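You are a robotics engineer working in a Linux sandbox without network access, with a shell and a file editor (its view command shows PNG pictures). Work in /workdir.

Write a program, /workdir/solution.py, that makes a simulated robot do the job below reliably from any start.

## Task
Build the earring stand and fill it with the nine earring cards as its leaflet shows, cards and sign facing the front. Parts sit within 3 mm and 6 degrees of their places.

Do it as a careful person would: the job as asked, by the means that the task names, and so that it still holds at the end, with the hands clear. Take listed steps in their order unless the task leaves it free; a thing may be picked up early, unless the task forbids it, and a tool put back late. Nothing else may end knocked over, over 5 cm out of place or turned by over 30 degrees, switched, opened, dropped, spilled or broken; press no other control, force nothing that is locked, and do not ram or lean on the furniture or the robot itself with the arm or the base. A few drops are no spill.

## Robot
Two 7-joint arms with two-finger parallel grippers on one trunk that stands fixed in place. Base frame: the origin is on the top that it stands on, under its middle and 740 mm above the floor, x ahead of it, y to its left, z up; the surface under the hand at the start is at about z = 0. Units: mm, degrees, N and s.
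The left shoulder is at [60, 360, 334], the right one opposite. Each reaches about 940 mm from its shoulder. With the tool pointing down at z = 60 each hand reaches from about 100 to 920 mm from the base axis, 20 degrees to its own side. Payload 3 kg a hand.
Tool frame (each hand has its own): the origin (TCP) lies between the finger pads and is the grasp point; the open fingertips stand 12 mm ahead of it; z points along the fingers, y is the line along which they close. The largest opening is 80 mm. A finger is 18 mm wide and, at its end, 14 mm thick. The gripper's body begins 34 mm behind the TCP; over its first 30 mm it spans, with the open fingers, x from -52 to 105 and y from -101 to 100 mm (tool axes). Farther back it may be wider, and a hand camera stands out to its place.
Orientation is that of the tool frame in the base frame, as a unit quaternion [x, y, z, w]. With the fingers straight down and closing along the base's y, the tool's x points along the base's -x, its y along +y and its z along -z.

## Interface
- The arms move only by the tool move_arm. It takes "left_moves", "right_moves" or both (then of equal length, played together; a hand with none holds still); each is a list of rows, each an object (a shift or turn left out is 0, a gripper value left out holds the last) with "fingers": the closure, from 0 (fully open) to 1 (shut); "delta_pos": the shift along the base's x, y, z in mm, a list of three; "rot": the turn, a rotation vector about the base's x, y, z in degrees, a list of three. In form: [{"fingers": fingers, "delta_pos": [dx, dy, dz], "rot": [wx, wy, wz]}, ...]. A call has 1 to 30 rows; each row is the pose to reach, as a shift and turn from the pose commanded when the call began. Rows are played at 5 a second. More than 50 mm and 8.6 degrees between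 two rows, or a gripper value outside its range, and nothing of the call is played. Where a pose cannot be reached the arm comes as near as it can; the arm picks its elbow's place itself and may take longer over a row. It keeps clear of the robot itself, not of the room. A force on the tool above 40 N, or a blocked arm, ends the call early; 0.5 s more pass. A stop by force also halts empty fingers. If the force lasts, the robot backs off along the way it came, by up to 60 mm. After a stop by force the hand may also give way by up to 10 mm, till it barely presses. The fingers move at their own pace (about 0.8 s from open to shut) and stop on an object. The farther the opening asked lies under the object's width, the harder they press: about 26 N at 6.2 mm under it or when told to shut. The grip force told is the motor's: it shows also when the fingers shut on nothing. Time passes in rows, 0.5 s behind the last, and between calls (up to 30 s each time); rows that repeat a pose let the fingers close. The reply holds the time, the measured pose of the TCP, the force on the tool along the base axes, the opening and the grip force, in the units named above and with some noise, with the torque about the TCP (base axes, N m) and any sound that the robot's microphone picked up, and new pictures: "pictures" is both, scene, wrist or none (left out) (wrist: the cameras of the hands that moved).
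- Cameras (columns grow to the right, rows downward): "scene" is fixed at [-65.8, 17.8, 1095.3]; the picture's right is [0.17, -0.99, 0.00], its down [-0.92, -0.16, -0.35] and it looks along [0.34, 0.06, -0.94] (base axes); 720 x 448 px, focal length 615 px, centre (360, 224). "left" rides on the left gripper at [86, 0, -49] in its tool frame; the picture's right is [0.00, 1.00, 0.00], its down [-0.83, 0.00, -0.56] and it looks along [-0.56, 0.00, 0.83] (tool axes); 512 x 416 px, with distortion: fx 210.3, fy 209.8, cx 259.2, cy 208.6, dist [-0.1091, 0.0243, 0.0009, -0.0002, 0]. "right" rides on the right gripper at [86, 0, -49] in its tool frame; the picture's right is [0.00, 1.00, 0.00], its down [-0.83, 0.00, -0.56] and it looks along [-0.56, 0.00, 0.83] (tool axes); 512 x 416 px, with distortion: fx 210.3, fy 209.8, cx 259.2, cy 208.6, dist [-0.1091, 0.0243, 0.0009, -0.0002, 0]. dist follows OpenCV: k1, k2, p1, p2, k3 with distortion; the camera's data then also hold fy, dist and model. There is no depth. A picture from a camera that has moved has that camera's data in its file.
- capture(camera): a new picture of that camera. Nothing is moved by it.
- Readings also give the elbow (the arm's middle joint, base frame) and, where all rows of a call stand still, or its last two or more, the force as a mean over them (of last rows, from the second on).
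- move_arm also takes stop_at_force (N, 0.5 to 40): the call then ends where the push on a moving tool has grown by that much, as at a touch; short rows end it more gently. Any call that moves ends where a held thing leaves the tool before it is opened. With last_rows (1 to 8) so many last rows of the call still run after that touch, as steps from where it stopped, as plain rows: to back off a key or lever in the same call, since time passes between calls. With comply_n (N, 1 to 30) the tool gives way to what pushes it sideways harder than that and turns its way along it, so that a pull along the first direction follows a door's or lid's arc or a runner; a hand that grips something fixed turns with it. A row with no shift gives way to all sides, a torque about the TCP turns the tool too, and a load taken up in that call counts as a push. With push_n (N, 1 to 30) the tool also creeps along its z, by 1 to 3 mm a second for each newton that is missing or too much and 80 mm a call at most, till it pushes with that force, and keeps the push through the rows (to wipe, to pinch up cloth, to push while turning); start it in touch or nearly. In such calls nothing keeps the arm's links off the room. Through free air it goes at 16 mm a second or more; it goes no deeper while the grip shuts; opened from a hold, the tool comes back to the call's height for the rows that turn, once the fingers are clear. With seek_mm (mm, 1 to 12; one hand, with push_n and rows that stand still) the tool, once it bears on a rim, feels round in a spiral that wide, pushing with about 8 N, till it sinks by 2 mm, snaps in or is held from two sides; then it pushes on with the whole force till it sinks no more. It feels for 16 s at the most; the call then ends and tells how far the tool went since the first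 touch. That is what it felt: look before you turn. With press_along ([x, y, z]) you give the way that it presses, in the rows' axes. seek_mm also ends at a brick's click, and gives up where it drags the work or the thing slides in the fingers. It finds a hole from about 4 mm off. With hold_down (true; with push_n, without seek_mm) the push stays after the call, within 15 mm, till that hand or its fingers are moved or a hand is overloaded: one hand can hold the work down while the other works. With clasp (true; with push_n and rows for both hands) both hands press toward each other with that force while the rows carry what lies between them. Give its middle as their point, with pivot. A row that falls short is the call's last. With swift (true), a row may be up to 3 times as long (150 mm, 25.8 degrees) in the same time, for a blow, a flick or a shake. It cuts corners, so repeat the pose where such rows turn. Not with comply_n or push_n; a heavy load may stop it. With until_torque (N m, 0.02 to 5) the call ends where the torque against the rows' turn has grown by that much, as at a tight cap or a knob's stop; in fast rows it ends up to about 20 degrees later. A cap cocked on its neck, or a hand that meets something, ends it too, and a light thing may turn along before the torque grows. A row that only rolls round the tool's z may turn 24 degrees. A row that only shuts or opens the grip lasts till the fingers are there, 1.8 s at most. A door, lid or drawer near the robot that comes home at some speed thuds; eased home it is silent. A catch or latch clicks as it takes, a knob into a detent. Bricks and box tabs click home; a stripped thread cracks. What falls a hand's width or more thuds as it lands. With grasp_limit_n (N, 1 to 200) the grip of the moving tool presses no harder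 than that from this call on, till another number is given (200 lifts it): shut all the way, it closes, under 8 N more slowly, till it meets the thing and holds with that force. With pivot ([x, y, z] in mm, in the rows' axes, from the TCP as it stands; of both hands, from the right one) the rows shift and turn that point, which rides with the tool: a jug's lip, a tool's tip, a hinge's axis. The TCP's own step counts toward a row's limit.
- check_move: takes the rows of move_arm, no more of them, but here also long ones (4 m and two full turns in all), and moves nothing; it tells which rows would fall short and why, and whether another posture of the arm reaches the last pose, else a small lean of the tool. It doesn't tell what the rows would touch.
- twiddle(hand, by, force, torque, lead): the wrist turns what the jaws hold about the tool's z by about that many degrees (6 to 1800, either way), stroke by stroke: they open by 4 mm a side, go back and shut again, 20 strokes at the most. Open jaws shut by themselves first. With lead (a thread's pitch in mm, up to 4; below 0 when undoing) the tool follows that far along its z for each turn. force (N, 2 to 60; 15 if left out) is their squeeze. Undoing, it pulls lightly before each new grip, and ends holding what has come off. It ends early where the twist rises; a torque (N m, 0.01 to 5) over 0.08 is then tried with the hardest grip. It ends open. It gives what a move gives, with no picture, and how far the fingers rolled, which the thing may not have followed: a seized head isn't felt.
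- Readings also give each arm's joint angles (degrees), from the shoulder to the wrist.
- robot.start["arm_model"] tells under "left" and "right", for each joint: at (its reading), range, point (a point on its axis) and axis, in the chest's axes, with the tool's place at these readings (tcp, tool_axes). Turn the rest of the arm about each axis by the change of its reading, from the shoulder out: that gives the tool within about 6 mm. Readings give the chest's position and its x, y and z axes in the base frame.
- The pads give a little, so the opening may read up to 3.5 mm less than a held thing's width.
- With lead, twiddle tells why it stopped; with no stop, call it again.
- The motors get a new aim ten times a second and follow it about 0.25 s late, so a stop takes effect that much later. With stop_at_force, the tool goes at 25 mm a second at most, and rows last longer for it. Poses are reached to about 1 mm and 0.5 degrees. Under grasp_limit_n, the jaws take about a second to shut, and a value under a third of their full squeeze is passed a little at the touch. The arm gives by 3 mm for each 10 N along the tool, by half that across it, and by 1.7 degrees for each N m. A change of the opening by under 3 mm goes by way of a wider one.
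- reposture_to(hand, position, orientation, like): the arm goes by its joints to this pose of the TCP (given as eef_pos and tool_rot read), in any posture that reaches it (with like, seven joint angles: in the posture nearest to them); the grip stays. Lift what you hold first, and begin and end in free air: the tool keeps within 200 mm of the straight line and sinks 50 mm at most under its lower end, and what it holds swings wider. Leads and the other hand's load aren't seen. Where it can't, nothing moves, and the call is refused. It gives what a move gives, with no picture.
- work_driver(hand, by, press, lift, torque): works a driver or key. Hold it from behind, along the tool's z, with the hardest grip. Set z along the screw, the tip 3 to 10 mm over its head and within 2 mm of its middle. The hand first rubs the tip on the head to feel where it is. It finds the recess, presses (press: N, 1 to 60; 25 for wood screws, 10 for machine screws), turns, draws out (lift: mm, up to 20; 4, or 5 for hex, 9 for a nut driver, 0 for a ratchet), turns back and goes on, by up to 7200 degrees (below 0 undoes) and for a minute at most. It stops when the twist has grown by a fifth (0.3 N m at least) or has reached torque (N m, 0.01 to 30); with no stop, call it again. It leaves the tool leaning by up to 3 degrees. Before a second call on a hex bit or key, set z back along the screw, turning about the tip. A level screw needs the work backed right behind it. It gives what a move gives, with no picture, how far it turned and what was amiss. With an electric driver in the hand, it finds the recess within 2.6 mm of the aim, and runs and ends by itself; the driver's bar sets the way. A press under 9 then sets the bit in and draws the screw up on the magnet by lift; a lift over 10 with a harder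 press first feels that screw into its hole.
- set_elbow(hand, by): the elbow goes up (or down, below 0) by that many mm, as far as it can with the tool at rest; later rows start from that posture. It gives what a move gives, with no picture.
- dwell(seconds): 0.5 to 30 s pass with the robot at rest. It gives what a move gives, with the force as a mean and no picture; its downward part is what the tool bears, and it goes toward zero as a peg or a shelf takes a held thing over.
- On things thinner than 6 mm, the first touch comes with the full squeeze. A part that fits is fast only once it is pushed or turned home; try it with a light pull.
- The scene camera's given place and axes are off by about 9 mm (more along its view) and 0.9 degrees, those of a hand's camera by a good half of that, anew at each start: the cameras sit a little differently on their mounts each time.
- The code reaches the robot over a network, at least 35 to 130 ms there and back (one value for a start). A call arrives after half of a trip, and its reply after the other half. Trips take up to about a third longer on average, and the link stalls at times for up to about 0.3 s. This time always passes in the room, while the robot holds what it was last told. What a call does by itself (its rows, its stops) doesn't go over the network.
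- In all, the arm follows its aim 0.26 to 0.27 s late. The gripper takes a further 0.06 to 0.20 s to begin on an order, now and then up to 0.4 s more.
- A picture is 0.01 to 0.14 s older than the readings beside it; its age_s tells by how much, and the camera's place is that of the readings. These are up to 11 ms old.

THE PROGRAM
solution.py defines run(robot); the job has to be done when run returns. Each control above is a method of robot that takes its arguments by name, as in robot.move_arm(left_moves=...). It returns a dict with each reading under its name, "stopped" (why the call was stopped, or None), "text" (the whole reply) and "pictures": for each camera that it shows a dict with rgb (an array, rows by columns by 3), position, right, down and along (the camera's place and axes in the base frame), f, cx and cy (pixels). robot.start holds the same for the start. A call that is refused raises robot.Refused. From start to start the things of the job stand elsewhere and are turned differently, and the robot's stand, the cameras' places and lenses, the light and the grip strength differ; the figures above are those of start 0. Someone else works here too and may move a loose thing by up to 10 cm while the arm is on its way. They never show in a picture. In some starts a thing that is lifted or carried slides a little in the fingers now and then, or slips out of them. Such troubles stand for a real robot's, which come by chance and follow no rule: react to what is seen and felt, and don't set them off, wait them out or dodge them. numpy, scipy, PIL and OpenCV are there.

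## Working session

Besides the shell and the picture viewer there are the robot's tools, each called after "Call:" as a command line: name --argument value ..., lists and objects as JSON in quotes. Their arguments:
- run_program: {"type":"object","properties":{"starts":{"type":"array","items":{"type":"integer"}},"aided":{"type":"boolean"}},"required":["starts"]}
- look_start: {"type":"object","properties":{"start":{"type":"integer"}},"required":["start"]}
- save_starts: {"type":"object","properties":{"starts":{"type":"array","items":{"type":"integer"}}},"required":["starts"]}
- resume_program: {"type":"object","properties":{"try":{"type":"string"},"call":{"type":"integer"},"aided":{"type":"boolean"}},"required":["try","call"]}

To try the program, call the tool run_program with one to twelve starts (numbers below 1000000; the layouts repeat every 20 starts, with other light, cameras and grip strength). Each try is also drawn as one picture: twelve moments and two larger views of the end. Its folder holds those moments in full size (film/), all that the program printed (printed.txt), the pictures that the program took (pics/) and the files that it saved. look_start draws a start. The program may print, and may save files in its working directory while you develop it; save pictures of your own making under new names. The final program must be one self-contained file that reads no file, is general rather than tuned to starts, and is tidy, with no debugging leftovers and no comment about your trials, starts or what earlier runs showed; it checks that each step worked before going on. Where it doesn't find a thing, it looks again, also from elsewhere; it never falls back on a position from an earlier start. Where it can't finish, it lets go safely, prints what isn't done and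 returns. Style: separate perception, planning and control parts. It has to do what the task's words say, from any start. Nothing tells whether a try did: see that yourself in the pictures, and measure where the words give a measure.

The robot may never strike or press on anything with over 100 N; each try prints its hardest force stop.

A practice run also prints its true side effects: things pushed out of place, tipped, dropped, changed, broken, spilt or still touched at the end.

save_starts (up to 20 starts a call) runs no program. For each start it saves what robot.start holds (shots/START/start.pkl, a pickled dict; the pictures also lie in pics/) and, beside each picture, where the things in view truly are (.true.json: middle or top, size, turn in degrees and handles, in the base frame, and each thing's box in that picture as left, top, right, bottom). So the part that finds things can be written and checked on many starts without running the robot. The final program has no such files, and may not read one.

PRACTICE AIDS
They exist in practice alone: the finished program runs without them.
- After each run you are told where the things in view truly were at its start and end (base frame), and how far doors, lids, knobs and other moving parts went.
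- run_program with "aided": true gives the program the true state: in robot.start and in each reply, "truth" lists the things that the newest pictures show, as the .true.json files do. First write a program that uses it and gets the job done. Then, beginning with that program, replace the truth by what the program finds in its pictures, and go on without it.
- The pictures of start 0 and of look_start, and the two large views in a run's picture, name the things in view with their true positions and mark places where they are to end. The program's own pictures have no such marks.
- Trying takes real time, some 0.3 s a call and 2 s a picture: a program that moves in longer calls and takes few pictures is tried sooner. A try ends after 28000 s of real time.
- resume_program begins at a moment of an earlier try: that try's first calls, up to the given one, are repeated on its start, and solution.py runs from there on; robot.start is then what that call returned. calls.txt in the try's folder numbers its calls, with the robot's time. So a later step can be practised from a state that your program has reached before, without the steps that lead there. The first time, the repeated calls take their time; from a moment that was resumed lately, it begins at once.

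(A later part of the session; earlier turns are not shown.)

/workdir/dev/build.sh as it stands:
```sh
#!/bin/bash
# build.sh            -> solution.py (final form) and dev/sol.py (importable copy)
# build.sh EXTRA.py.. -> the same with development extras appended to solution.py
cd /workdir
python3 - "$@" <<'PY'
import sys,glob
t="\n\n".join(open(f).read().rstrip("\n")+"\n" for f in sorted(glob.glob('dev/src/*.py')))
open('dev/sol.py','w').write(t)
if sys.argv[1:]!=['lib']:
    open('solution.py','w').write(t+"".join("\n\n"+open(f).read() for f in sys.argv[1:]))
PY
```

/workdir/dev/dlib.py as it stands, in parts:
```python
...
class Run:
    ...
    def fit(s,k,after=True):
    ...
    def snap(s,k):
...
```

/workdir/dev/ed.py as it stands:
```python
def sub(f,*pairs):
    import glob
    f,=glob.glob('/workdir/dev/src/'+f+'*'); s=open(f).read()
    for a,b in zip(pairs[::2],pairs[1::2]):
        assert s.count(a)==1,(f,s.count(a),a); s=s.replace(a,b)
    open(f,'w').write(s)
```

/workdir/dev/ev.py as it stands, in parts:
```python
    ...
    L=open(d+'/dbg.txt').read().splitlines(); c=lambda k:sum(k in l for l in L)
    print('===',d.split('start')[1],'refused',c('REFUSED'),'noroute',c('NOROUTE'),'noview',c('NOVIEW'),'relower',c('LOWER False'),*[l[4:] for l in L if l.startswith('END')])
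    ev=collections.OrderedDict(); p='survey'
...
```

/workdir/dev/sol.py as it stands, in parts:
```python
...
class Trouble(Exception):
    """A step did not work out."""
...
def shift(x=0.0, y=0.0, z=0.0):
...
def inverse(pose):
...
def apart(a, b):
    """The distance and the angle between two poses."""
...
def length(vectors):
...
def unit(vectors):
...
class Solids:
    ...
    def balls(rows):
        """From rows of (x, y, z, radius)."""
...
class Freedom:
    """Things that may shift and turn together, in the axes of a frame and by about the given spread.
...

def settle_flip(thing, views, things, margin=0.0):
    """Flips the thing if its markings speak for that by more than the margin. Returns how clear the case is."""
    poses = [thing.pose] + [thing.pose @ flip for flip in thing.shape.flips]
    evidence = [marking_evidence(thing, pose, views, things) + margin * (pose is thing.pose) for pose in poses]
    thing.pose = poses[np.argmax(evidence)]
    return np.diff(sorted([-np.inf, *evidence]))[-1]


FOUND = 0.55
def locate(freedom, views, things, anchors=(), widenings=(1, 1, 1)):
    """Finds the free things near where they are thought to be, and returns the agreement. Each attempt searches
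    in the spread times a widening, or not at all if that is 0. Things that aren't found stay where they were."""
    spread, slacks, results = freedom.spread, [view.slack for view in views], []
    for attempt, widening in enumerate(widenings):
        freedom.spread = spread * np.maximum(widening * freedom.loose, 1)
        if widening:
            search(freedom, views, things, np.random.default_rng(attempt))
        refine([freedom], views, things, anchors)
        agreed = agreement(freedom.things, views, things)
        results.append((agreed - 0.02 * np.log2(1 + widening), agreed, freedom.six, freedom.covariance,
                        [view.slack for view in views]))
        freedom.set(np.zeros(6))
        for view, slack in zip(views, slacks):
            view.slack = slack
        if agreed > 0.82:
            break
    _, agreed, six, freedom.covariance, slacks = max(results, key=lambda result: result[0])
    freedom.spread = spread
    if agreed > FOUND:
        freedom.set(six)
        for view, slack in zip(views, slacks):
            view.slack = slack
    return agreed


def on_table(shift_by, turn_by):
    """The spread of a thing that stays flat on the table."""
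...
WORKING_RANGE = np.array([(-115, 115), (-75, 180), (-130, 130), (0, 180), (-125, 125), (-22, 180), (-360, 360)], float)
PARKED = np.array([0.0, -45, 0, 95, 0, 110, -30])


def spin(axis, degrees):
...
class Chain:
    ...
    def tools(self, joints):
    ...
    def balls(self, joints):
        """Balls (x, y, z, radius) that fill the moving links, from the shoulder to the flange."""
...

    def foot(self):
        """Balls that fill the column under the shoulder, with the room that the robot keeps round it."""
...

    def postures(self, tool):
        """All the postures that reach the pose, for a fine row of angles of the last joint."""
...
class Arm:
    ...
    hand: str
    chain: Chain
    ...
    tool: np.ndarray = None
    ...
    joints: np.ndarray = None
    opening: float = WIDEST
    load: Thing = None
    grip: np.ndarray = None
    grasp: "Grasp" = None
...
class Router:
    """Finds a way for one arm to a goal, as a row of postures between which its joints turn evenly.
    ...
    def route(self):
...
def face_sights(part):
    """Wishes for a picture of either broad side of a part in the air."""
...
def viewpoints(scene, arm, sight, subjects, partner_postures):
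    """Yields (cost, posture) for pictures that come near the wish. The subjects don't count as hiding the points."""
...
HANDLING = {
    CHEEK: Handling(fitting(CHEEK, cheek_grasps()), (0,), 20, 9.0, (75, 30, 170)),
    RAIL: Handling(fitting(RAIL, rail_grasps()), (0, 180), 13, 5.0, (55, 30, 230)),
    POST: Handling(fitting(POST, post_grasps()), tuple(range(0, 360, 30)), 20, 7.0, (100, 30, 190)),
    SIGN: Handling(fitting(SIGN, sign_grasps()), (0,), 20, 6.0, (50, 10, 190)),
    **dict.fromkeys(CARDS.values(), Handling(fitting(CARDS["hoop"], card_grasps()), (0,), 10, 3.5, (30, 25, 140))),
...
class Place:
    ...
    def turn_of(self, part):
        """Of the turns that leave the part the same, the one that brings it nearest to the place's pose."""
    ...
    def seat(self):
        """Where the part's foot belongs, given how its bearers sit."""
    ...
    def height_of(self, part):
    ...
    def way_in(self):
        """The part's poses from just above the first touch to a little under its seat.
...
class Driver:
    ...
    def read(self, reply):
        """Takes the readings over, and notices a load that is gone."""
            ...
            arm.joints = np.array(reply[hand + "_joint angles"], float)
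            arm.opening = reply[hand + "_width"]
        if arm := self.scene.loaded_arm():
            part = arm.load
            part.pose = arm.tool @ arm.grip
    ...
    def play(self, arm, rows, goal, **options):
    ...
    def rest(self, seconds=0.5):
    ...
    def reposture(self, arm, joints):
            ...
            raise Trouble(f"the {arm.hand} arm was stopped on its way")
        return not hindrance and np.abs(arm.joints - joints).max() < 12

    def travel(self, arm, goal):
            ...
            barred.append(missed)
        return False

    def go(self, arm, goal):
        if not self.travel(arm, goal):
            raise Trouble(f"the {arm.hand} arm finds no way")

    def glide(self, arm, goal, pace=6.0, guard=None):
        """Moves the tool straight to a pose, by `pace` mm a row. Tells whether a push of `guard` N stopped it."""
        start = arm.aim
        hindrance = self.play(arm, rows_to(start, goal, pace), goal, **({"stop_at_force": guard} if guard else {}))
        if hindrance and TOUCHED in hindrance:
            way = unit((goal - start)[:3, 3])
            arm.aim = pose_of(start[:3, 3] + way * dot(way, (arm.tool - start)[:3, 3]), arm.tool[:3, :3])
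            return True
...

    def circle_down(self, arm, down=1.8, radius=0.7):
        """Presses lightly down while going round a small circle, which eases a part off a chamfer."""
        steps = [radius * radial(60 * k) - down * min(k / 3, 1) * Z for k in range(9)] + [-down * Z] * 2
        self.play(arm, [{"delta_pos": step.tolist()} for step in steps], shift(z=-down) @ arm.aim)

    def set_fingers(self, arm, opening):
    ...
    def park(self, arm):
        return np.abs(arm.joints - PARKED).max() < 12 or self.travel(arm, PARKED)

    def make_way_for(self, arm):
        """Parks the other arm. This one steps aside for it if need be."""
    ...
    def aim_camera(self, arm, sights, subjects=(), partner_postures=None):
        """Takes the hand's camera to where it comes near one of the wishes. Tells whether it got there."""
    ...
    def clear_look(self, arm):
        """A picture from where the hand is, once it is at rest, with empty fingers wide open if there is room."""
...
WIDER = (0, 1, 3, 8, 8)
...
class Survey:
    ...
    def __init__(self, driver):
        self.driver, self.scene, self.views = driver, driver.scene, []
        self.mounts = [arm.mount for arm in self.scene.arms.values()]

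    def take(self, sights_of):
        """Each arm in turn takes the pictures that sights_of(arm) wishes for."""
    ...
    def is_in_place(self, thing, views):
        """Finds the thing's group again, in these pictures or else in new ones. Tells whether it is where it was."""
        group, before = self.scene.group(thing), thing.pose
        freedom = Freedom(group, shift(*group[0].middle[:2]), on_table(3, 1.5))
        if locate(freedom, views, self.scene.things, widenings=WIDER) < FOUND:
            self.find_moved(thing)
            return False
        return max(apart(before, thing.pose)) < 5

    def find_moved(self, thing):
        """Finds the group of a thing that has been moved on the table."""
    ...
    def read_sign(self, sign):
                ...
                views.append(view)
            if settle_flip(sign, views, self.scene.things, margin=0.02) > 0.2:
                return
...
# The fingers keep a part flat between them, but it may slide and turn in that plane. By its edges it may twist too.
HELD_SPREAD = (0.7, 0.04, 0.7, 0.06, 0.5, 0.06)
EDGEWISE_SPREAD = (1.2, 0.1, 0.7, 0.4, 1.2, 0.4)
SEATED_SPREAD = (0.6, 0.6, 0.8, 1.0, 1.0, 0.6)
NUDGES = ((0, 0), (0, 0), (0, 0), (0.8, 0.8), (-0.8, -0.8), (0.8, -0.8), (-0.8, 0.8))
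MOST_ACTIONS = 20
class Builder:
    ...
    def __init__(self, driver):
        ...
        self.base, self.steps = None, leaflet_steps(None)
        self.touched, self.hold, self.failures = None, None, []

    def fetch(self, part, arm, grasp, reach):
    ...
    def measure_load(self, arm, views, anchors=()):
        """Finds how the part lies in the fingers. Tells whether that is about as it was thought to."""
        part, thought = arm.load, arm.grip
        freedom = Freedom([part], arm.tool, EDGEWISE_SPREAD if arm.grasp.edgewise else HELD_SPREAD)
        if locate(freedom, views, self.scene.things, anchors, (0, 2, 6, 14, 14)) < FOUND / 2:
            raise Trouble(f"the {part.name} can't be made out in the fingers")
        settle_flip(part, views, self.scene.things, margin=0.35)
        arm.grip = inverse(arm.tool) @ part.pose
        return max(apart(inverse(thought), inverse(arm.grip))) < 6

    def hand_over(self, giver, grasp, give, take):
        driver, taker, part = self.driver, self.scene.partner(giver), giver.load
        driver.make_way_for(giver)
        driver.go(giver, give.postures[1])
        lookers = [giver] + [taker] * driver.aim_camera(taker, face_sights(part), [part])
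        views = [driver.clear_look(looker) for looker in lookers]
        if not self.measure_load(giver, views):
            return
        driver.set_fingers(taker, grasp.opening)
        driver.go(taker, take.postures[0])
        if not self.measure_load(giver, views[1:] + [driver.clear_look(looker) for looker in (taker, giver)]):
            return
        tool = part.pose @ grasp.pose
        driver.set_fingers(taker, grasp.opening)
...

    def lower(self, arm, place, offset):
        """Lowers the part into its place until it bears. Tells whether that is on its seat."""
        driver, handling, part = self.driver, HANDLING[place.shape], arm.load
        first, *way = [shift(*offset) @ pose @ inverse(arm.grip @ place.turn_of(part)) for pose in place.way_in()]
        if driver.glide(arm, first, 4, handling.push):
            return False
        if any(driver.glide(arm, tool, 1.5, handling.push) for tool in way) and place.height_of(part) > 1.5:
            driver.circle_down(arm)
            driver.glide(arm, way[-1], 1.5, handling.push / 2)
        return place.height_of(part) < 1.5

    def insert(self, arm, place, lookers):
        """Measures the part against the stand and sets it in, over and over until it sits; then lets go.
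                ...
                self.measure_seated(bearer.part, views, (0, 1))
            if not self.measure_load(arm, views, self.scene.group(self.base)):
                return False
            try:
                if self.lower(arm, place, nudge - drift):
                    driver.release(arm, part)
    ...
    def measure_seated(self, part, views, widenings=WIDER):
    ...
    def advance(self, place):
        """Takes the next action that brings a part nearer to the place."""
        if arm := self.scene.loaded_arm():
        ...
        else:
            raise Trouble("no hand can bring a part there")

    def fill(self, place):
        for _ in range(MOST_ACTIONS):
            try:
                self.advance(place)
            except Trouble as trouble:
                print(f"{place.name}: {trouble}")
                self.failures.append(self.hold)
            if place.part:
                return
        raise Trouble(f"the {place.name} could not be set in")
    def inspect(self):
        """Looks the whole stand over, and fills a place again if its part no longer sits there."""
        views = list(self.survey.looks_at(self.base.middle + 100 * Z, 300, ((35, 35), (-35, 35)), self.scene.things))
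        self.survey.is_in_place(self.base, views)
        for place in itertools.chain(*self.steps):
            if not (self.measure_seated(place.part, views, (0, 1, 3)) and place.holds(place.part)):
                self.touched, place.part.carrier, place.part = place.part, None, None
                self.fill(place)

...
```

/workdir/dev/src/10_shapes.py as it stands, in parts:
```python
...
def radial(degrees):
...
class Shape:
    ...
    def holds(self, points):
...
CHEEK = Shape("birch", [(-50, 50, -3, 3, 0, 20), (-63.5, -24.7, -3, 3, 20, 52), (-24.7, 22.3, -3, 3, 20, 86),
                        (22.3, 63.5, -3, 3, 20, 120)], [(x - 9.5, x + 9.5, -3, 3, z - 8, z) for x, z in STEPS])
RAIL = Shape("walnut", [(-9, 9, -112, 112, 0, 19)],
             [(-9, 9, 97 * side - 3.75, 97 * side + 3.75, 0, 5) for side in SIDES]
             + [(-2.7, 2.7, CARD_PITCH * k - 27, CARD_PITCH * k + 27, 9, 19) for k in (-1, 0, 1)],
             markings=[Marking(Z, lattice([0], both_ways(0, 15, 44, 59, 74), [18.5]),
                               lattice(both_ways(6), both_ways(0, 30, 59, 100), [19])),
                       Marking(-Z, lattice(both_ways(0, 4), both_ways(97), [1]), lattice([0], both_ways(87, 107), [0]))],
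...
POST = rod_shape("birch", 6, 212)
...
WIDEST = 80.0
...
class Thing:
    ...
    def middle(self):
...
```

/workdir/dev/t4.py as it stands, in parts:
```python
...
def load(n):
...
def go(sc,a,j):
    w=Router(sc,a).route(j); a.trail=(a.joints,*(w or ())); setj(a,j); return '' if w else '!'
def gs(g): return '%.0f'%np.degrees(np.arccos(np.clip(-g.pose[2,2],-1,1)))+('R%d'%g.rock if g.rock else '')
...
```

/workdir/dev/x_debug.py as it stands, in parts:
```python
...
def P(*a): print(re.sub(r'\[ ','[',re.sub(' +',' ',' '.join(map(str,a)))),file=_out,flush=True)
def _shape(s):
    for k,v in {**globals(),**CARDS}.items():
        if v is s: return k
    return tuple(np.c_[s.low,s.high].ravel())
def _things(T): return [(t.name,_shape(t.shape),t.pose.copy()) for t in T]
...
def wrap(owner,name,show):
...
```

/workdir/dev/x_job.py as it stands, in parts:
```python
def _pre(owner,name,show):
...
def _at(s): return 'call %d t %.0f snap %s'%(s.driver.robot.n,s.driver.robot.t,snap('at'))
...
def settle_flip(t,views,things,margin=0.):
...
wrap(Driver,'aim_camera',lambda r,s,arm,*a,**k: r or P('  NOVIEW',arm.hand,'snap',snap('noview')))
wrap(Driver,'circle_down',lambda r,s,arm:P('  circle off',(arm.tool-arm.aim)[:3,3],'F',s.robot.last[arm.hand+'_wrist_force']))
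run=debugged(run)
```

```bash
cd /workdir && sed -i 's/w=Router(sc,a).route(j); a.trail=(a.joints,\*(w or ()));/w=Router(sc,a,j).route();/' dev/t4.py && dev/py - <<'E'
from ed import sub
sub('21','''def settle_flip(thing, views, things, margin=0.0):
    """Flips the thing if its markings speak for that by more than the margin. Returns how clear the case is."""
    poses = [thing.pose] + [thing.pose @ flip for flip in thing.shape.flips]
''','''def settle_flip(thing, views, things, margin=0.0, upright=False):
    """Flips the thing if its markings speak for that by more than the margin. Returns how clear the case is."""
    poses = [thing.pose] + [thing.pose @ flip for flip in thing.shape.flips if flip[2, 2] > 0.5 or not upright]
''','agreed - 0.02 * np.log2','agreed - 0.03 * np.log2')
sub('30','''PARKED = np.array([0.0, -45, 0, 95, 0, 110, -30])
''','''PARKED = np.array([0.0, -45, 0, 95, 0, 110, -30])
SHOWING = np.array([42.0, -15, 0, 105, 0, 90, 42])
''','''    def foot(self):''','''    def are_alike(self, joints, others):
        return length(np.diff(self.balls([joints, others]), axis=0)).max() < 40

    def foot(self):''','''    opening: float = WIDEST
    load''','''    opening: float = WIDEST
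    force: np.ndarray = None
    load''')
sub('40','''            arm.opening = reply[hand + "_width"]
''','''            arm.opening = reply[hand + "_width"]
            arm.force = np.array(reply.get(hand + "_mean force", reply[hand + "_wrist_force"]))
''','''        return not hindrance and np.abs(arm.joints - joints).max() < 12''','''        return not hindrance and arm.chain.are_alike(arm.joints, joints)''',
'''        return np.abs(arm.joints - PARKED).max() < 12 or''','''        return arm.chain.are_alike(arm.joints, PARKED) or''',
'''    def circle_down(self, arm, down=1.8, radius=0.7):
        """Presses lightly down while going round a small circle, which eases a part off a chamfer."""
        steps = [radius * radial(60 * k) - down * min(k / 3, 1) * Z for k in range(9)] + [-down * Z] * 2
        self.play(arm, [{"delta_pos": step.tolist()} for step in steps], shift(z=-down) @ arm.aim)
''','''    def feel_slope(self, arm):
        """Presses the load lightly onto what it has met. Returns the way in which that pushes it aside, if any."""
        start = arm.aim
        for down in (1.2, 2.4):
            self.glide(arm, shift(z=-down) @ start, 0.6)
            self.rest()
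            if arm.force[2] > 2:
                break
        push = arm.force * (1, 1, 0)
        self.glide(arm, shift(z=0.5) @ start)
        return unit(push) * (length(push) > 0.5)
''')
sub('50','''        self.driver, self.scene, self.views = driver, driver.scene, []
''','''        self.driver, self.scene, self.views, self.vouched = driver, driver.scene, [], None
''','''        """Finds the thing's group again, in these pictures or else in new ones. Tells whether it is where it was."""
        group, before = self.scene.group(thing), thing.pose
        freedom = Freedom(group, shift(*group[0].middle[:2]), on_table(3, 1.5))
        if locate(freedom, views, self.scene.things, widenings=WIDER) < FOUND:
            self.find_moved(thing)
            return False
        return max(apart(before, thing.pose)) < 5
''','''        """Finds the thing's group again. Tells whether that took no further pictures and it is where it was.
        If further pictures show it where it was after all, they vouch for it the next time."""
        group, before = self.scene.group(thing), thing.pose
        vouched, self.vouched = self.vouched is thing, None
        freedom = Freedom(group, shift(*group[0].middle[:2]), on_table(3, 1.5))
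        if locate(freedom, views, self.scene.things, widenings=WIDER) > FOUND or vouched:
            return max(apart(before, thing.pose)) < 5
        self.find_moved(thing)
        self.vouched = thing if max(apart(before, thing.pose)) < 5 else None
        return False
''','margin=0.02) > 0.2','margin=0.02, upright=True) > 0.2')
sub('51','''HELD_SPREAD = (0.7, 0.04, 0.7, 0.06, 0.5, 0.06)
EDGEWISE_SPREAD = (1.2, 0.1, 0.7, 0.4, 1.2, 0.4)
''','''HELD = (0.7, 0.2, 0.7, 0.4, 0.5, 0.4), (1, 0, 1, 0, 1, 0)
HELD_EDGEWISE = (1.2, 0.2, 0.7, 0.6, 1.2, 0.6), (1, 0, 1, 0.7, 1, 0.7)
''','''NUDGES = ((0, 0), (0, 0), (0, 0), (0.8, 0.8), (-0.8, -0.8), (0.8, -0.8), (-0.8, 0.8))''','''NUDGES = ((0, 0), (0, 0), (1.5, 0), (-1.5, 0), (0, 2), (0, -2))''',
'''        self.touched, self.hold, self.failures = None, None, []
''','''        self.touched, self.hold, self.examined, self.failures = None, None, None, []
''','''        """Finds how the part lies in the fingers. Tells whether that is about as it was thought to."""
        part, thought = arm.load, arm.grip
        freedom = Freedom([part], arm.tool, EDGEWISE_SPREAD if arm.grasp.edgewise else HELD_SPREAD)
        if locate(freedom, views, self.scene.things, anchors, (0, 2, 6, 14, 14)) < FOUND / 2:
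            raise Trouble(f"the {part.name} can't be made out in the fingers")
        settle_flip(part, views, self.scene.things, margin=0.35)
        arm.grip = inverse(arm.tool) @ part.pose
        return max(apart(inverse(thought), inverse(arm.grip))) < 6

    def hand_over(self, giver, grasp, give, take):
        driver, taker, part = self.driver, self.scene.partner(giver), giver.load
        driver.make_way_for(giver)
        driver.go(giver, give.postures[1])
        lookers = [giver] + [taker] * driver.aim_camera(taker, face_sights(part), [part])
        views = [driver.clear_look(looker) for looker in lookers]
        if not self.measure_load(giver, views):
            return
        driver.set_fingers(taker, grasp.opening)
        driver.go(taker, take.postures[0])
        if not self.measure_load(giver, views[1:] + [driver.clear_look(looker) for looker in (taker, giver)]):
            return
''','''        """Finds how the part lies in the fingers. Returns how far it has slid or turned; infinity if it isn't made out."""
        part, thought = arm.load, arm.grip
        freedom = Freedom([part], arm.tool, *(HELD_EDGEWISE if arm.grasp.edgewise else HELD))
        if locate(freedom, views, self.scene.things, anchors, (0, 2, 6, 14, 14, 30)) < FOUND:
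            return np.inf
        settle_flip(part, views, self.scene.things, margin=0.35)
        arm.grip = inverse(arm.tool) @ part.pose
        return max(apart(inverse(thought), inverse(arm.grip)))

    def examine(self, arm, posture=SHOWING):
        """Shows the load's broad side to the other camera and measures it. Returns how far it has slid, and the views."""
        driver, partner, part = self.driver, self.scene.partner(arm), arm.load
        driver.make_way_for(arm)
        driver.go(arm, posture)
        lookers = [arm] + [partner] * driver.aim_camera(partner, face_sights(part), [part])
        views = [driver.clear_look(looker) for looker in lookers]
        slid = self.measure_load(arm, views)
        if slid == np.inf:
            raise Trouble(f"the {part.name} can't be made out in the fingers")
        self.examined = self.hold
        return slid, views

    def hand_over(self, giver, grasp, give, take):
        driver, taker, part = self.driver, self.scene.partner(giver), giver.load
        slid, views = self.examine(giver, give.postures[1])
        if slid > 6:
            return
        driver.set_fingers(taker, grasp.opening)
        driver.go(taker, take.postures[0])
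        if self.measure_load(giver, views[1:] + [driver.clear_look(looker) for looker in (taker, giver)]) > 6:
            raise Trouble(f"the {part.name} has shifted in the fingers")
''','''        driver, handling, part = self.driver, HANDLING[place.shape], arm.load
        first, *way = [shift(*offset) @ pose @ inverse(arm.grip @ place.turn_of(part)) for pose in place.way_in()]
        if driver.glide(arm, first, 4, handling.push):
            return False
        if any(driver.glide(arm, tool, 1.5, handling.push) for tool in way) and place.height_of(part) > 1.5:
            driver.circle_down(arm)
            driver.glide(arm, way[-1], 1.5, handling.push / 2)
        return place.height_of(part) < 1.5
''','''        driver, push, part, tries = self.driver, HANDLING[place.shape].push, arm.load, 6
        first, *way = [pose @ inverse(arm.grip @ place.turn_of(part)) for pose in place.way_in()]
        if driver.glide(arm, aside @ first, 4, push):
            return False
        for tool in way:
            while driver.glide(arm, aside @ tool, 1.5, push) and place.height_of(part) > 1.5:
                slope, tries = driver.feel_slope(arm), tries - 1
                if not (slope.any() and tries):
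                    return False
                aside = shift(*0.7 * slope) @ aside
                driver.glide(arm, shift(*0.7 * slope) @ arm.aim)
        return place.height_of(part) < 1.5
''','''    def lower(self, arm, place, offset):
        """Lowers the part into its place until it bears. Tells whether that is on its seat."""''','''    def lower(self, arm, place, aside):
        """Lowers the part into its place, giving way to the chamfers that it meets. Tells whether it reaches its seat."""''',
'''            if not self.measure_load(arm, views, self.scene.group(self.base)):
                return False
            try:
                if self.lower(arm, place, nudge - drift):''','''            slid = self.measure_load(arm, views, self.scene.group(self.base))
            if 6 < slid < np.inf or slid > 2.5 and self.examined != self.hold:
                self.examine(arm)
                return False
            try:
                if self.lower(arm, place, shift(*nudge - drift)):''',
'''        """Takes the next action that brings a part nearer to the place."""''','''        """Takes the next action that brings a part nearer to the place. Tells whether there is one."""''',
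'''        else:
            raise Trouble("no hand can bring a part there")

    def fill(self, place):
        for _ in range(MOST_ACTIONS):
            try:
                self.advance(place)
            except Trouble as trouble:
                print(f"{place.name}: {trouble}")
                self.failures.append(self.hold)
''','''        else:
            return False
        return True

    def fill(self, place):
        for _ in range(MOST_ACTIONS):
            try:
                if not self.advance(place):
                    break
            except Trouble as trouble:
                print(f"{place.name}: {trouble}")
                self.failures, self.examined = [*self.failures, self.hold], None
''','''        """Looks the whole stand over, and fills a place again if its part no longer sits there."""''','''        """Looks over the cards and the sign, which rest on all else, and sets in again what no longer sits right."""''',
'''        for place in itertools.chain(*self.steps):
            if not (self.measure_seated(place.part, views, (0, 1, 3)) and place.holds(place.part)):''','''        for place in itertools.chain(*self.steps):
            if place.shape in (CHEEK, RAIL, POST):
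                continue
            if not (self.measure_seated(place.part, views, (0, 1, 3)) and place.holds(place.part)):''')
s=open('/workdir/dev/x_job.py').read()
s=s.replace("""wrap(Driver,'circle_down',lambda r,s,arm:P('  circle off',(arm.tool-arm.aim)[:3,3],'F',s.robot.last[arm.hand+'_wrist_force']))""","""wrap(Driver,'feel_slope',lambda r,s,arm:P('  FEEL',r))
_pre(Builder,'examine',lambda s,a,*p:p or P('NOTE examine',a.hand,_at(s)))
wrap(Driver,'rest',lambda r,s,*a:[P('  meanF',a.hand[0],a.force) for a in s.scene.arms.values() if length(a.force)>1.2])""")
open('/workdir/dev/x_job.py','w').write(s)
s=open('/workdir/dev/ev.py').read()
s=s.replace("c('LOWER False'),","c('LOWER False'),'feel',c('FEEL'),")
open('/workdir/dev/ev.py','w').write(s)
E
dev/build.sh lib; dev/py - <<'E'
from dlib import *
for n,ks in (('24_54',(94,95,96,97,98,99,100,101,102,103)),('24_57',(82,83,84,85,86,167)),('24_40',(151,)),('24_42',(54,))):
  r=Run(n)
  for k in ks:
    f,V,T,A=r.fit(k,False); a=locate(f,V,T,A,(0,1,2) if len(V)>2 else WIDER); print(n,k,f.things[0].name,f.things[0].middle.round(1),'%.2f -> %.2f'%(r.d['fits'][k]['agreed'],a))
E
```

```text
24_54 94 hoop card [318.3 331.2 120.9] 0.52 -> 0.60
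24_54 95 hoop card [318.9 330.8 120.9] 0.64 -> 0.71
24_54 96 hoop card [216.4 134.   35. ] 0.69 -> 0.71
24_54 97 hoop card [214.9 181.6  42.5] 0.66 -> 0.54
24_54 98 hoop card [178.5 141.5  37.6] 0.65 -> 0.68
24_54 99 hoop card [179.3 140.2  37.6] 0.72 -> 0.66
24_54 100 hoop card [180.  139.9  37.6] 0.39 -> 0.38
24_54 101 hoop card [318.6 330.6 120.2] 0.65 -> 0.75
24_54 102 hoop card [219.4 174.6  15.3] 0.62 -> 0.71
24_54 103 card block [277.7 566.5   8.5] 0.95 -> 0.94
24_57 82 hoop card [370.3  87.5 155. ] 0.30 -> 0.55
24_57 83 hoop card [370.8  88.7 155.8] 0.63 -> 0.81
24_57 84 hoop card [418.1 -94.2  46. ] 0.55 -> 0.42
24_57 85 hoop card [419.6 -96.5  41.1] 0.49 -> 0.50
24_57 86 card block [282.4 309.5   8.5] 0.84 -> 0.83
24_57 167 sign [401.7  29.6 216.3] 0.45 -> 0.86
24_40 151 sign [401.9  80.9 216.1] 0.52 -> 0.90
24_42 54 base [330.6 429.9  13. ] 0.44 -> 0.86
```

```bash
cd /workdir && dev/build.sh dev/x_debug.py dev/x_job.py && dev/py -c "
import sys; sys.path.insert(0,'dev')
from dlib import *
r=Run('24_54'); sc,pl,p=r.snap(72)
a=sc.arms['left']; b=sc.arms['right']
for x in (a,b): print(x.chain.tools(SHOWING)[0][:3])
print(len(Router(sc,a,SHOWING).route())); a.joints=SHOWING; a.tool=a.chain.tools(SHOWING)[0]; a.load.pose=a.tool@a.grip
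for s in face_sights(a.load): print(next(viewpoints(sc,b,s,[a.load],None),None))
"
```

```text
[[ -1.    -0.    -0.   409.21]
 [  0.     1.     0.    45.47]
 [  0.     0.    -1.   536.09]]
[[ -1.     0.    -0.   409.21]
 [ -0.     1.    -0.   -45.67]
 [  0.    -0.    -1.   536.09]]
2
(np.float64(3.2405135743482485), array([  55.46,   25.32,   31.24,   81.68,  -74.74,  137.18, -147.  ]))
(np.float64(2.4817483462741814), array([ 16.97,  -4.78,   0.22, 112.81,  70.32,  87.  , -11.  ]))
```

Call:
run_program --starts '[42,51,54,41,45,52,55,53]' --aided true

```text
start 42: the program ran to its end; ended at 124 s after 66 calls; force stops 0; side effects: none; picture: runs/025_start42/film.png
truly, at the start (base frame, mm): stepped cheek middle [219.0, 249.0, 66.0], turned -86.0 degrees; sign post middle [319.0, 256.0, 112.0], turned -86.0 degrees; stepped cheek middle [222.0, 206.0, 66.0], turned -86.0 degrees; sign post middle [322.0, 212.0, 112.0], turned -86.0 degrees; slotted rail middle [370.0, 156.0, 10.0], turned 0.0 degrees; slotted rail middle [607.0, 181.0, 10.0], turned -20.0 degrees; slotted rail middle [317.0, 16.0, 10.0], turned -13.0 degrees; earring sign middle [381.0, 717.0, 18.0], turned -98.0 degrees; pink drop earring card middle [180.0, 690.0, 38.0], turned -76.0 degrees; daisy earring card middle [166.0, 747.0, 38.0], turned -76.0 degrees; pink drop earring card middle [223.0, 700.0, 38.0], turned -76.0 degrees; daisy earring card middle [209.0, 758.0, 38.0], turned -76.0 degrees; yellow hoop earring card middle [194.0, 632.0, 38.0], turned -76.0 degrees; daisy earring card middle [253.0, 769.0, 38.0], turned -76.0 degrees; yellow hoop earring card middle [237.0, 643.0, 38.0], turned -76.0 degrees; pink drop earring card middle [267.0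, 711.0, 38.0], turned -76.0 degrees
truly, at the end (base frame, mm): stepped cheek middle [219.0, 249.0, 66.0], turned -86.0 degrees; sign post middle [319.0, 256.0, 112.0], turned -86.0 degrees; stepped cheek middle [222.0, 206.0, 66.0], turned -86.0 degrees; sign post middle [322.0, 212.0, 112.0], turned -86.0 degrees; slotted rail middle [370.0, 156.0, 10.0], turned 0.0 degrees; slotted rail middle [607.0, 181.0, 10.0], turned -20.0 degrees; slotted rail middle [317.0, 16.0, 10.0], turned -13.0 degrees; earring sign middle [381.0, 717.0, 18.0], turned -98.0 degrees; pink drop earring card middle [180.0, 690.0, 38.0], turned -76.0 degrees; daisy earring card middle [166.0, 747.0, 38.0], turned -76.0 degrees; pink drop earring card middle [223.0, 700.0, 38.0], turned -76.0 degrees; daisy earring card middle [209.0, 758.0, 38.0], turned -76.0 degrees; yellow hoop earring card middle [194.0, 632.0, 38.0], turned -76.0 degrees; daisy earring card middle [253.0, 769.0, 38.0], turned -76.0 degrees; yellow hoop earring card middle [237.0, 643.0, 38.0], turned -76.0 degrees; pink drop earring card middle [267.0, 711.0, 38.0], turned -76.0 degrees
Not done: left cheek, right cheek, bottom rail, middle rail, top rail, left card on the top rail, middle card on the top rail, right card on the top rail, left card on the middle rail, middle card on the middle rail, right card on the middle rail, left card on the bottom rail, middle card on the bottom rail, right card on the bottom rail, left post, right post, sign
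CRASH TypeError("settle_flip() got an unexpected keyword argument 'upright'")

start 51: the program ran to its end; ended at 130 s after 67 calls; force stops 0; side effects: none; picture: runs/025_start51/film.png
truly, at the start (base frame, mm): stepped cheek middle [188.0, -125.0, 66.0], turned -81.0 degrees; sign post middle [287.0, -109.0, 112.0], turned -81.0 degrees; stepped cheek middle [195.0, -168.0, 66.0], turned -81.0 degrees; sign post middle [294.0, -153.0, 112.0], turned -81.0 degrees; slotted rail middle [540.0, 16.0, 10.0], turned 65.0 degrees; slotted rail middle [494.0, -152.0, 10.0], turned 175.0 degrees; slotted rail middle [443.0, -222.0, 10.0], turned 1.0 degrees; earring sign middle [410.0, 325.0, 18.0], turned -90.0 degrees; pink drop earring card middle [248.0, 371.0, 38.0], turned -105.0 degrees; daisy earring card middle [264.0, 428.0, 38.0], turned -105.0 degrees; pink drop earring card middle [291.0, 360.0, 38.0], turned -105.0 degrees; daisy earring card middle [307.0, 416.0, 38.0], turned -105.0 degrees; yellow hoop earring card middle [232.0, 315.0, 38.0], turned -105.0 degrees; daisy earring card middle [350.0, 405.0, 38.0], turned -105.0 degrees; yellow hoop earring card middle [276.0, 303.0, 38.0], turned -105.0 degrees; pink drop earring card middle [335.0, 348.0, 38.0], turned -105.0 degrees
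truly, at the end (base frame, mm): stepped cheek middle [188.0, -125.0, 66.0], turned -81.0 degrees; sign post middle [287.0, -109.0, 112.0], turned -81.0 degrees; stepped cheek middle [195.0, -168.0, 66.0], turned -81.0 degrees; sign post middle [294.0, -153.0, 112.0], turned -81.0 degrees; slotted rail middle [540.0, 16.0, 10.0], turned 65.0 degrees; slotted rail middle [494.0, -152.0, 10.0], turned 175.0 degrees; slotted rail middle [443.0, -222.0, 10.0], turned 1.0 degrees; earring sign middle [410.0, 325.0, 18.0], turned -90.0 degrees; pink drop earring card middle [248.0, 371.0, 38.0], turned -105.0 degrees; daisy earring card middle [264.0, 428.0, 38.0], turned -105.0 degrees; pink drop earring card middle [291.0, 360.0, 38.0], turned -105.0 degrees; daisy earring card middle [307.0, 416.0, 38.0], turned -105.0 degrees; yellow hoop earring card middle [232.0, 315.0, 38.0], turned -105.0 degrees; daisy earring card middle [350.0, 405.0, 38.0], turned -105.0 degrees; yellow hoop earring card middle [276.0, 303.0, 38.0], turned -105.0 degrees; pink drop earring card middle [335.0, 348.0, 38.0], turned -105.0 degrees
Not done: left cheek, right cheek, bottom rail, middle rail, top rail, left card on the top rail, middle card on the top rail, right card on the top rail, left card on the middle rail, middle card on the middle rail, right card on the middle rail, left card on the bottom rail, middle card on the bottom rail, right card on the bottom rail, left post, right post, sign
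CRASH TypeError("settle_flip() got an unexpected keyword argument 'upright'")

start 54: the program ran to its end; ended at 123 s after 63 calls; force stops 0; side effects: none; picture: runs/025_start54/film.png
truly, at the start (base frame, mm): stepped cheek middle [203.0, 172.0, 66.0], turned -96.0 degrees; sign post middle [303.0, 162.0, 112.0], turned -96.0 degrees; stepped cheek middle [198.0, 129.0, 66.0], turned -96.0 degrees; sign post middle [298.0, 118.0, 112.0], turned -96.0 degrees; slotted rail middle [354.0, 71.0, 10.0], turned 0.0 degrees; slotted rail middle [336.0, -8.0, 10.0], turned -9.0 degrees; slotted rail middle [243.0, -116.0, 10.0], turned 1.0 degrees; earring sign middle [402.0, 629.0, 18.0], turned -96.0 degrees; pink drop earring card middle [230.0, 559.0, 38.0], turned -81.0 degrees; daisy earring card middle [221.0, 617.0, 38.0], turned -81.0 degrees; pink drop earring card middle [274.0, 566.0, 38.0], turned -81.0 degrees; daisy earring card middle [265.0, 624.0, 38.0], turned -81.0 degrees; yellow hoop earring card middle [239.0, 500.0, 38.0], turned -81.0 degrees; daisy earring card middle [310.0, 631.0, 38.0], turned -81.0 degrees; yellow hoop earring card middle [283.0, 507.0, 38.0], turned -81.0 degrees; pink drop earring card middle [319.0, 572.0, 38.0], turned -81.0 degrees
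truly, at the end (base frame, mm): stepped cheek middle [203.0, 172.0, 66.0], turned -96.0 degrees; sign post middle [303.0, 162.0, 112.0], turned -96.0 degrees; stepped cheek middle [198.0, 129.0, 66.0], turned -96.0 degrees; sign post middle [298.0, 118.0, 112.0], turned -96.0 degrees; slotted rail middle [354.0, 71.0, 10.0], turned 0.0 degrees; slotted rail middle [336.0, -8.0, 10.0], turned -9.0 degrees; slotted rail middle [243.0, -116.0, 10.0], turned 1.0 degrees; earring sign middle [402.0, 629.0, 18.0], turned -96.0 degrees; pink drop earring card middle [230.0, 559.0, 38.0], turned -81.0 degrees; daisy earring card middle [221.0, 617.0, 38.0], turned -81.0 degrees; pink drop earring card middle [274.0, 566.0, 38.0], turned -81.0 degrees; daisy earring card middle [265.0, 624.0, 38.0], turned -81.0 degrees; yellow hoop earring card middle [239.0, 500.0, 38.0], turned -81.0 degrees; daisy earring card middle [310.0, 631.0, 38.0], turned -81.0 degrees; yellow hoop earring card middle [283.0, 507.0, 38.0], turned -81.0 degrees; pink drop earring card middle [319.0, 572.0, 38.0], turned -81.0 degrees
Not done: left cheek, right cheek, bottom rail, middle rail, top rail, left card on the top rail, middle card on the top rail, right card on the top rail, left card on the middle rail, middle card on the middle rail, right card on the middle rail, left card on the bottom rail, middle card on the bottom rail, right card on the bottom rail, left post, right post, sign
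CRASH TypeError("settle_flip() got an unexpected keyword argument 'upright'")

start 41: the program ran to its end; ended at 114 s after 59 calls; force stops 0; side effects: none; picture: runs/025_start41/film.png
truly, at the start (base frame, mm): stepped cheek middle [324.0, -238.0, 66.0], turned -100.0 degrees; sign post middle [422.0, -255.0, 112.0], turned -100.0 degrees; stepped cheek middle [316.0, -281.0, 66.0], turned -100.0 degrees; sign post middle [415.0, -298.0, 112.0], turned -100.0 degrees; slotted rail middle [381.0, -353.0, 10.0], turned 2.0 degrees; slotted rail middle [375.0, -408.0, 10.0], turned -9.0 degrees; slotted rail middle [319.0, -500.0, 10.0], turned -6.0 degrees; earring sign middle [420.0, 164.0, 18.0], turned 113.0 degrees; pink drop earring card middle [220.0, 181.0, 38.0], turned -92.0 degrees; daisy earring card middle [222.0, 240.0, 38.0], turned -92.0 degrees; pink drop earring card middle [265.0, 179.0, 38.0], turned -92.0 degrees; daisy earring card middle [267.0, 238.0, 38.0], turned -92.0 degrees; yellow hoop earring card middle [218.0, 122.0, 38.0], turned -92.0 degrees; daisy earring card middle [312.0, 237.0, 38.0], turned -92.0 degrees; yellow hoop earring card middle [263.0, 120.0, 38.0], turned -92.0 degrees; pink drop earring card middle [310.0, 178.0, 38.0], turned -92.0 degrees
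truly, at the end (base frame, mm): stepped cheek middle [324.0, -238.0, 66.0], turned -100.0 degrees; sign post middle [422.0, -255.0, 112.0], turned -100.0 degrees; stepped cheek middle [316.0, -281.0, 66.0], turned -100.0 degrees; sign post middle [415.0, -298.0, 112.0], turned -100.0 degrees; slotted rail middle [381.0, -353.0, 10.0], turned 2.0 degrees; slotted rail middle [375.0, -408.0, 10.0], turned -9.0 degrees; slotted rail middle [319.0, -500.0, 10.0], turned -6.0 degrees; earring sign middle [420.0, 164.0, 18.0], turned 113.0 degrees; pink drop earring card middle [220.0, 181.0, 38.0], turned -92.0 degrees; daisy earring card middle [222.0, 240.0, 38.0], turned -92.0 degrees; pink drop earring card middle [265.0, 179.0, 38.0], turned -92.0 degrees; daisy earring card middle [267.0, 238.0, 38.0], turned -92.0 degrees; yellow hoop earring card middle [218.0, 122.0, 38.0], turned -92.0 degrees; daisy earring card middle [312.0, 237.0, 38.0], turned -92.0 degrees; yellow hoop earring card middle [263.0, 120.0, 38.0], turned -92.0 degrees; pink drop earring card middle [310.0, 178.0, 38.0], turned -92.0 degrees
Not done: left cheek, right cheek, bottom rail, middle rail, top rail, left card on the top rail, middle card on the top rail, right card on the top rail, left card on the middle rail, middle card on the middle rail, right card on the middle rail, left card on the bottom rail, middle card on the bottom rail, right card on the bottom rail, left post, right post, sign
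CRASH TypeError("settle_flip() got an unexpected keyword argument 'upright'")

start 45: the program ran to its end; ended at 113 s after 59 calls; force stops 0; side effects: none; picture: runs/025_start45/film.png
truly, at the start (base frame, mm): stepped cheek middle [322.0, -245.0, 66.0], turned -92.0 degrees; sign post middle [422.0, -247.0, 112.0], turned -92.0 degrees; stepped cheek middle [321.0, -289.0, 66.0], turned -92.0 degrees; sign post middle [421.0, -291.0, 112.0], turned -92.0 degrees; slotted rail middle [382.0, -356.0, 10.0], turned -2.0 degrees; slotted rail middle [351.0, -403.0, 10.0], turned 1.0 degrees; slotted rail middle [393.0, -481.0, 10.0], turned 17.0 degrees; earring sign middle [407.0, 199.0, 18.0], turned -103.0 degrees; pink drop earring card middle [192.0, 205.0, 38.0], turned -87.0 degrees; daisy earring card middle [190.0, 264.0, 38.0], turned -87.0 degrees; pink drop earring card middle [237.0, 207.0, 38.0], turned -87.0 degrees; daisy earring card middle [235.0, 266.0, 38.0], turned -87.0 degrees; yellow hoop earring card middle [195.0, 146.0, 38.0], turned -87.0 degrees; daisy earring card middle [279.0, 268.0, 38.0], turned -87.0 degrees; yellow hoop earring card middle [240.0, 148.0, 38.0], turned -87.0 degrees; pink drop earring card middle [282.0, 209.0, 38.0], turned -87.0 degrees
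truly, at the end (base frame, mm): stepped cheek middle [322.0, -245.0, 66.0], turned -92.0 degrees; sign post middle [422.0, -247.0, 112.0], turned -92.0 degrees; stepped cheek middle [321.0, -289.0, 66.0], turned -92.0 degrees; sign post middle [421.0, -291.0, 112.0], turned -92.0 degrees; slotted rail middle [382.0, -356.0, 10.0], turned -2.0 degrees; slotted rail middle [351.0, -403.0, 10.0], turned 1.0 degrees; slotted rail middle [393.0, -481.0, 10.0], turned 17.0 degrees; earring sign middle [407.0, 199.0, 18.0], turned -103.0 degrees; pink drop earring card middle [192.0, 205.0, 38.0], turned -87.0 degrees; daisy earring card middle [190.0, 264.0, 38.0], turned -87.0 degrees; pink drop earring card middle [237.0, 207.0, 38.0], turned -87.0 degrees; daisy earring card middle [235.0, 266.0, 38.0], turned -87.0 degrees; yellow hoop earring card middle [195.0, 146.0, 38.0], turned -87.0 degrees; daisy earring card middle [279.0, 268.0, 38.0], turned -87.0 degrees; yellow hoop earring card middle [240.0, 148.0, 38.0], turned -87.0 degrees; pink drop earring card middle [282.0, 209.0, 38.0], turned -87.0 degrees
Not done: left cheek, right cheek, bottom rail, middle rail, top rail, left card on the top rail, middle card on the top rail, right card on the top rail, left card on the middle rail, middle card on the middle rail, right card on the middle rail, left card on the bottom rail, middle card on the bottom rail, right card on the bottom rail, left post, right post, sign
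CRASH TypeError("settle_flip() got an unexpected keyword argument 'upright'")

start 52: the program ran to its end; ended at 123 s after 68 calls; force stops 0; side effects: none; picture: runs/025_start52/film.png
truly, at the start (base frame, mm): stepped cheek middle [218.0, 262.0, 66.0], turned -86.0 degrees; sign post middle [317.0, 268.0, 112.0], turned -86.0 degrees; stepped cheek middle [220.0, 218.0, 66.0], turned -86.0 degrees; sign post middle [320.0, 224.0, 112.0], turned -86.0 degrees; slotted rail middle [349.0, 148.0, 10.0], turned -9.0 degrees; slotted rail middle [304.0, -17.0, 10.0], turned -3.0 degrees; slotted rail middle [309.0, 68.0, 10.0], turned 7.0 degrees; earring sign middle [463.0, 634.0, 18.0], turned -92.0 degrees; pink drop earring card middle [205.0, 677.0, 38.0], turned -91.0 degrees; daisy earring card middle [206.0, 736.0, 38.0], turned -91.0 degrees; pink drop earring card middle [250.0, 677.0, 38.0], turned -91.0 degrees; daisy earring card middle [251.0, 736.0, 38.0], turned -91.0 degrees; yellow hoop earring card middle [205.0, 618.0, 38.0], turned -91.0 degrees; daisy earring card middle [296.0, 735.0, 38.0], turned -91.0 degrees; yellow hoop earring card middle [250.0, 618.0, 38.0], turned -91.0 degrees; pink drop earring card middle [295.0, 676.0, 38.0], turned -91.0 degrees
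truly, at the end (base frame, mm): stepped cheek middle [218.0, 262.0, 66.0], turned -86.0 degrees; sign post middle [317.0, 268.0, 112.0], turned -86.0 degrees; stepped cheek middle [220.0, 218.0, 66.0], turned -86.0 degrees; sign post middle [320.0, 224.0, 112.0], turned -86.0 degrees; slotted rail middle [349.0, 148.0, 10.0], turned -9.0 degrees; slotted rail middle [304.0, -17.0, 10.0], turned -3.0 degrees; slotted rail middle [309.0, 68.0, 10.0], turned 7.0 degrees; earring sign middle [463.0, 634.0, 18.0], turned -92.0 degrees; pink drop earring card middle [205.0, 677.0, 38.0], turned -91.0 degrees; daisy earring card middle [206.0, 736.0, 38.0], turned -91.0 degrees; pink drop earring card middle [250.0, 677.0, 38.0], turned -91.0 degrees; daisy earring card middle [251.0, 736.0, 38.0], turned -91.0 degrees; yellow hoop earring card middle [205.0, 618.0, 38.0], turned -91.0 degrees; daisy earring card middle [296.0, 735.0, 38.0], turned -91.0 degrees; yellow hoop earring card middle [250.0, 618.0, 38.0], turned -91.0 degrees; pink drop earring card middle [295.0, 676.0, 38.0], turned -91.0 degrees
Not done: left cheek, right cheek, bottom rail, middle rail, top rail, left card on the top rail, middle card on the top rail, right card on the top rail, left card on the middle rail, middle card on the middle rail, right card on the middle rail, left card on the bottom rail, middle card on the bottom rail, right card on the bottom rail, left post, right post, sign
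CRASH TypeError("settle_flip() got an unexpected keyword argument 'upright'")

start 55: the program ran to its end; ended at 114 s after 62 calls; force stops 0; side effects: none; picture: runs/025_start55/film.png
truly, at the start (base frame, mm): stepped cheek middle [213.0, 137.0, 66.0], turned -102.0 degrees; sign post middle [310.0, 115.0, 112.0], turned -102.0 degrees; stepped cheek middle [203.0, 94.0, 66.0], turned -102.0 degrees; sign post middle [301.0, 72.0, 112.0], turned -102.0 degrees; slotted rail middle [351.0, 7.0, 10.0], turned 2.0 degrees; slotted rail middle [546.0, 127.0, 10.0], turned 101.0 degrees; slotted rail middle [384.0, -98.0, 10.0], turned 172.0 degrees; earring sign middle [425.0, 542.0, 18.0], turned 59.0 degrees; pink drop earring card middle [228.0, 598.0, 38.0], turned -82.0 degrees; daisy earring card middle [219.0, 657.0, 38.0], turned -82.0 degrees; pink drop earring card middle [272.0, 605.0, 38.0], turned -82.0 degrees; daisy earring card middle [264.0, 663.0, 38.0], turned -82.0 degrees; yellow hoop earring card middle [236.0, 540.0, 38.0], turned -82.0 degrees; daisy earring card middle [308.0, 670.0, 38.0], turned -82.0 degrees; yellow hoop earring card middle [281.0, 547.0, 38.0], turned -82.0 degrees; pink drop earring card middle [317.0, 611.0, 38.0], turned -82.0 degrees
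truly, at the end (base frame, mm): stepped cheek middle [213.0, 137.0, 66.0], turned -102.0 degrees; sign post middle [310.0, 115.0, 112.0], turned -102.0 degrees; stepped cheek middle [203.0, 94.0, 66.0], turned -102.0 degrees; sign post middle [301.0, 72.0, 112.0], turned -102.0 degrees; slotted rail middle [351.0, 7.0, 10.0], turned 2.0 degrees; slotted rail middle [546.0, 127.0, 10.0], turned 101.0 degrees; slotted rail middle [384.0, -98.0, 10.0], turned 172.0 degrees; earring sign middle [425.0, 542.0, 18.0], turned 59.0 degrees; pink drop earring card middle [228.0, 598.0, 38.0], turned -82.0 degrees; daisy earring card middle [219.0, 657.0, 38.0], turned -82.0 degrees; pink drop earring card middle [272.0, 605.0, 38.0], turned -82.0 degrees; daisy earring card middle [264.0, 663.0, 38.0], turned -82.0 degrees; yellow hoop earring card middle [236.0, 540.0, 38.0], turned -82.0 degrees; daisy earring card middle [308.0, 670.0, 38.0], turned -82.0 degrees; yellow hoop earring card middle [281.0, 547.0, 38.0], turned -82.0 degrees; pink drop earring card middle [317.0, 611.0, 38.0], turned -82.0 degrees
Not done: left cheek, right cheek, bottom rail, middle rail, top rail, left card on the top rail, middle card on the top rail, right card on the top rail, left card on the middle rail, middle card on the middle rail, right card on the middle rail, left card on the bottom rail, middle card on the bottom rail, right card on the bottom rail, left post, right post, sign
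CRASH TypeError("settle_flip() got an unexpected keyword argument 'upright'")

start 53: the program ran to its end; ended at 112 s after 59 calls; force stops 0; side effects: none; picture: runs/025_start53/film.png
truly, at the start (base frame, mm): stepped cheek middle [233.0, -232.0, 66.0], turned -96.0 degrees; sign post middle [332.0, -241.0, 112.0], turned -96.0 degrees; stepped cheek middle [228.0, -275.0, 66.0], turned -96.0 degrees; sign post middle [328.0, -285.0, 112.0], turned -96.0 degrees; slotted rail middle [492.0, -191.0, 10.0], turned 100.0 degrees; slotted rail middle [363.0, -352.0, 10.0], turned -11.0 degrees; slotted rail middle [360.0, -484.0, 10.0], turned 15.0 degrees; earring sign middle [460.0, 203.0, 18.0], turned -90.0 degrees; pink drop earring card middle [217.0, 163.0, 38.0], turned -70.0 degrees; daisy earring card middle [197.0, 218.0, 38.0], turned -70.0 degrees; pink drop earring card middle [260.0, 178.0, 38.0], turned -70.0 degrees; daisy earring card middle [239.0, 234.0, 38.0], turned -70.0 degrees; yellow hoop earring card middle [238.0, 107.0, 38.0], turned -70.0 degrees; daisy earring card middle [282.0, 249.0, 38.0], turned -70.0 degrees; yellow hoop earring card middle [280.0, 123.0, 38.0], turned -70.0 degrees; pink drop earring card middle [302.0, 194.0, 38.0], turned -70.0 degrees
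truly, at the end (base frame, mm): stepped cheek middle [233.0, -232.0, 66.0], turned -96.0 degrees; sign post middle [332.0, -241.0, 112.0], turned -96.0 degrees; stepped cheek middle [228.0, -275.0, 66.0], turned -96.0 degrees; sign post middle [328.0, -285.0, 112.0], turned -96.0 degrees; slotted rail middle [492.0, -191.0, 10.0], turned 100.0 degrees; slotted rail middle [363.0, -352.0, 10.0], turned -11.0 degrees; slotted rail middle [360.0, -484.0, 10.0], turned 15.0 degrees; earring sign middle [460.0, 203.0, 18.0], turned -90.0 degrees; pink drop earring card middle [217.0, 163.0, 38.0], turned -70.0 degrees; daisy earring card middle [197.0, 218.0, 38.0], turned -70.0 degrees; pink drop earring card middle [260.0, 178.0, 38.0], turned -70.0 degrees; daisy earring card middle [239.0, 234.0, 38.0], turned -70.0 degrees; yellow hoop earring card middle [238.0, 107.0, 38.0], turned -70.0 degrees; daisy earring card middle [282.0, 249.0, 38.0], turned -70.0 degrees; yellow hoop earring card middle [280.0, 123.0, 38.0], turned -70.0 degrees; pink drop earring card middle [302.0, 194.0, 38.0], turned -70.0 degrees
Not done: left cheek, right cheek, bottom rail, middle rail, top rail, left card on the top rail, middle card on the top rail, right card on the top rail, left card on the middle rail, middle card on the middle rail, right card on the middle rail, left card on the bottom rail, middle card on the bottom rail, right card on the bottom rail, left post, right post, sign
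CRASH TypeError("settle_flip() got an unexpected keyword argument 'upright'")
```

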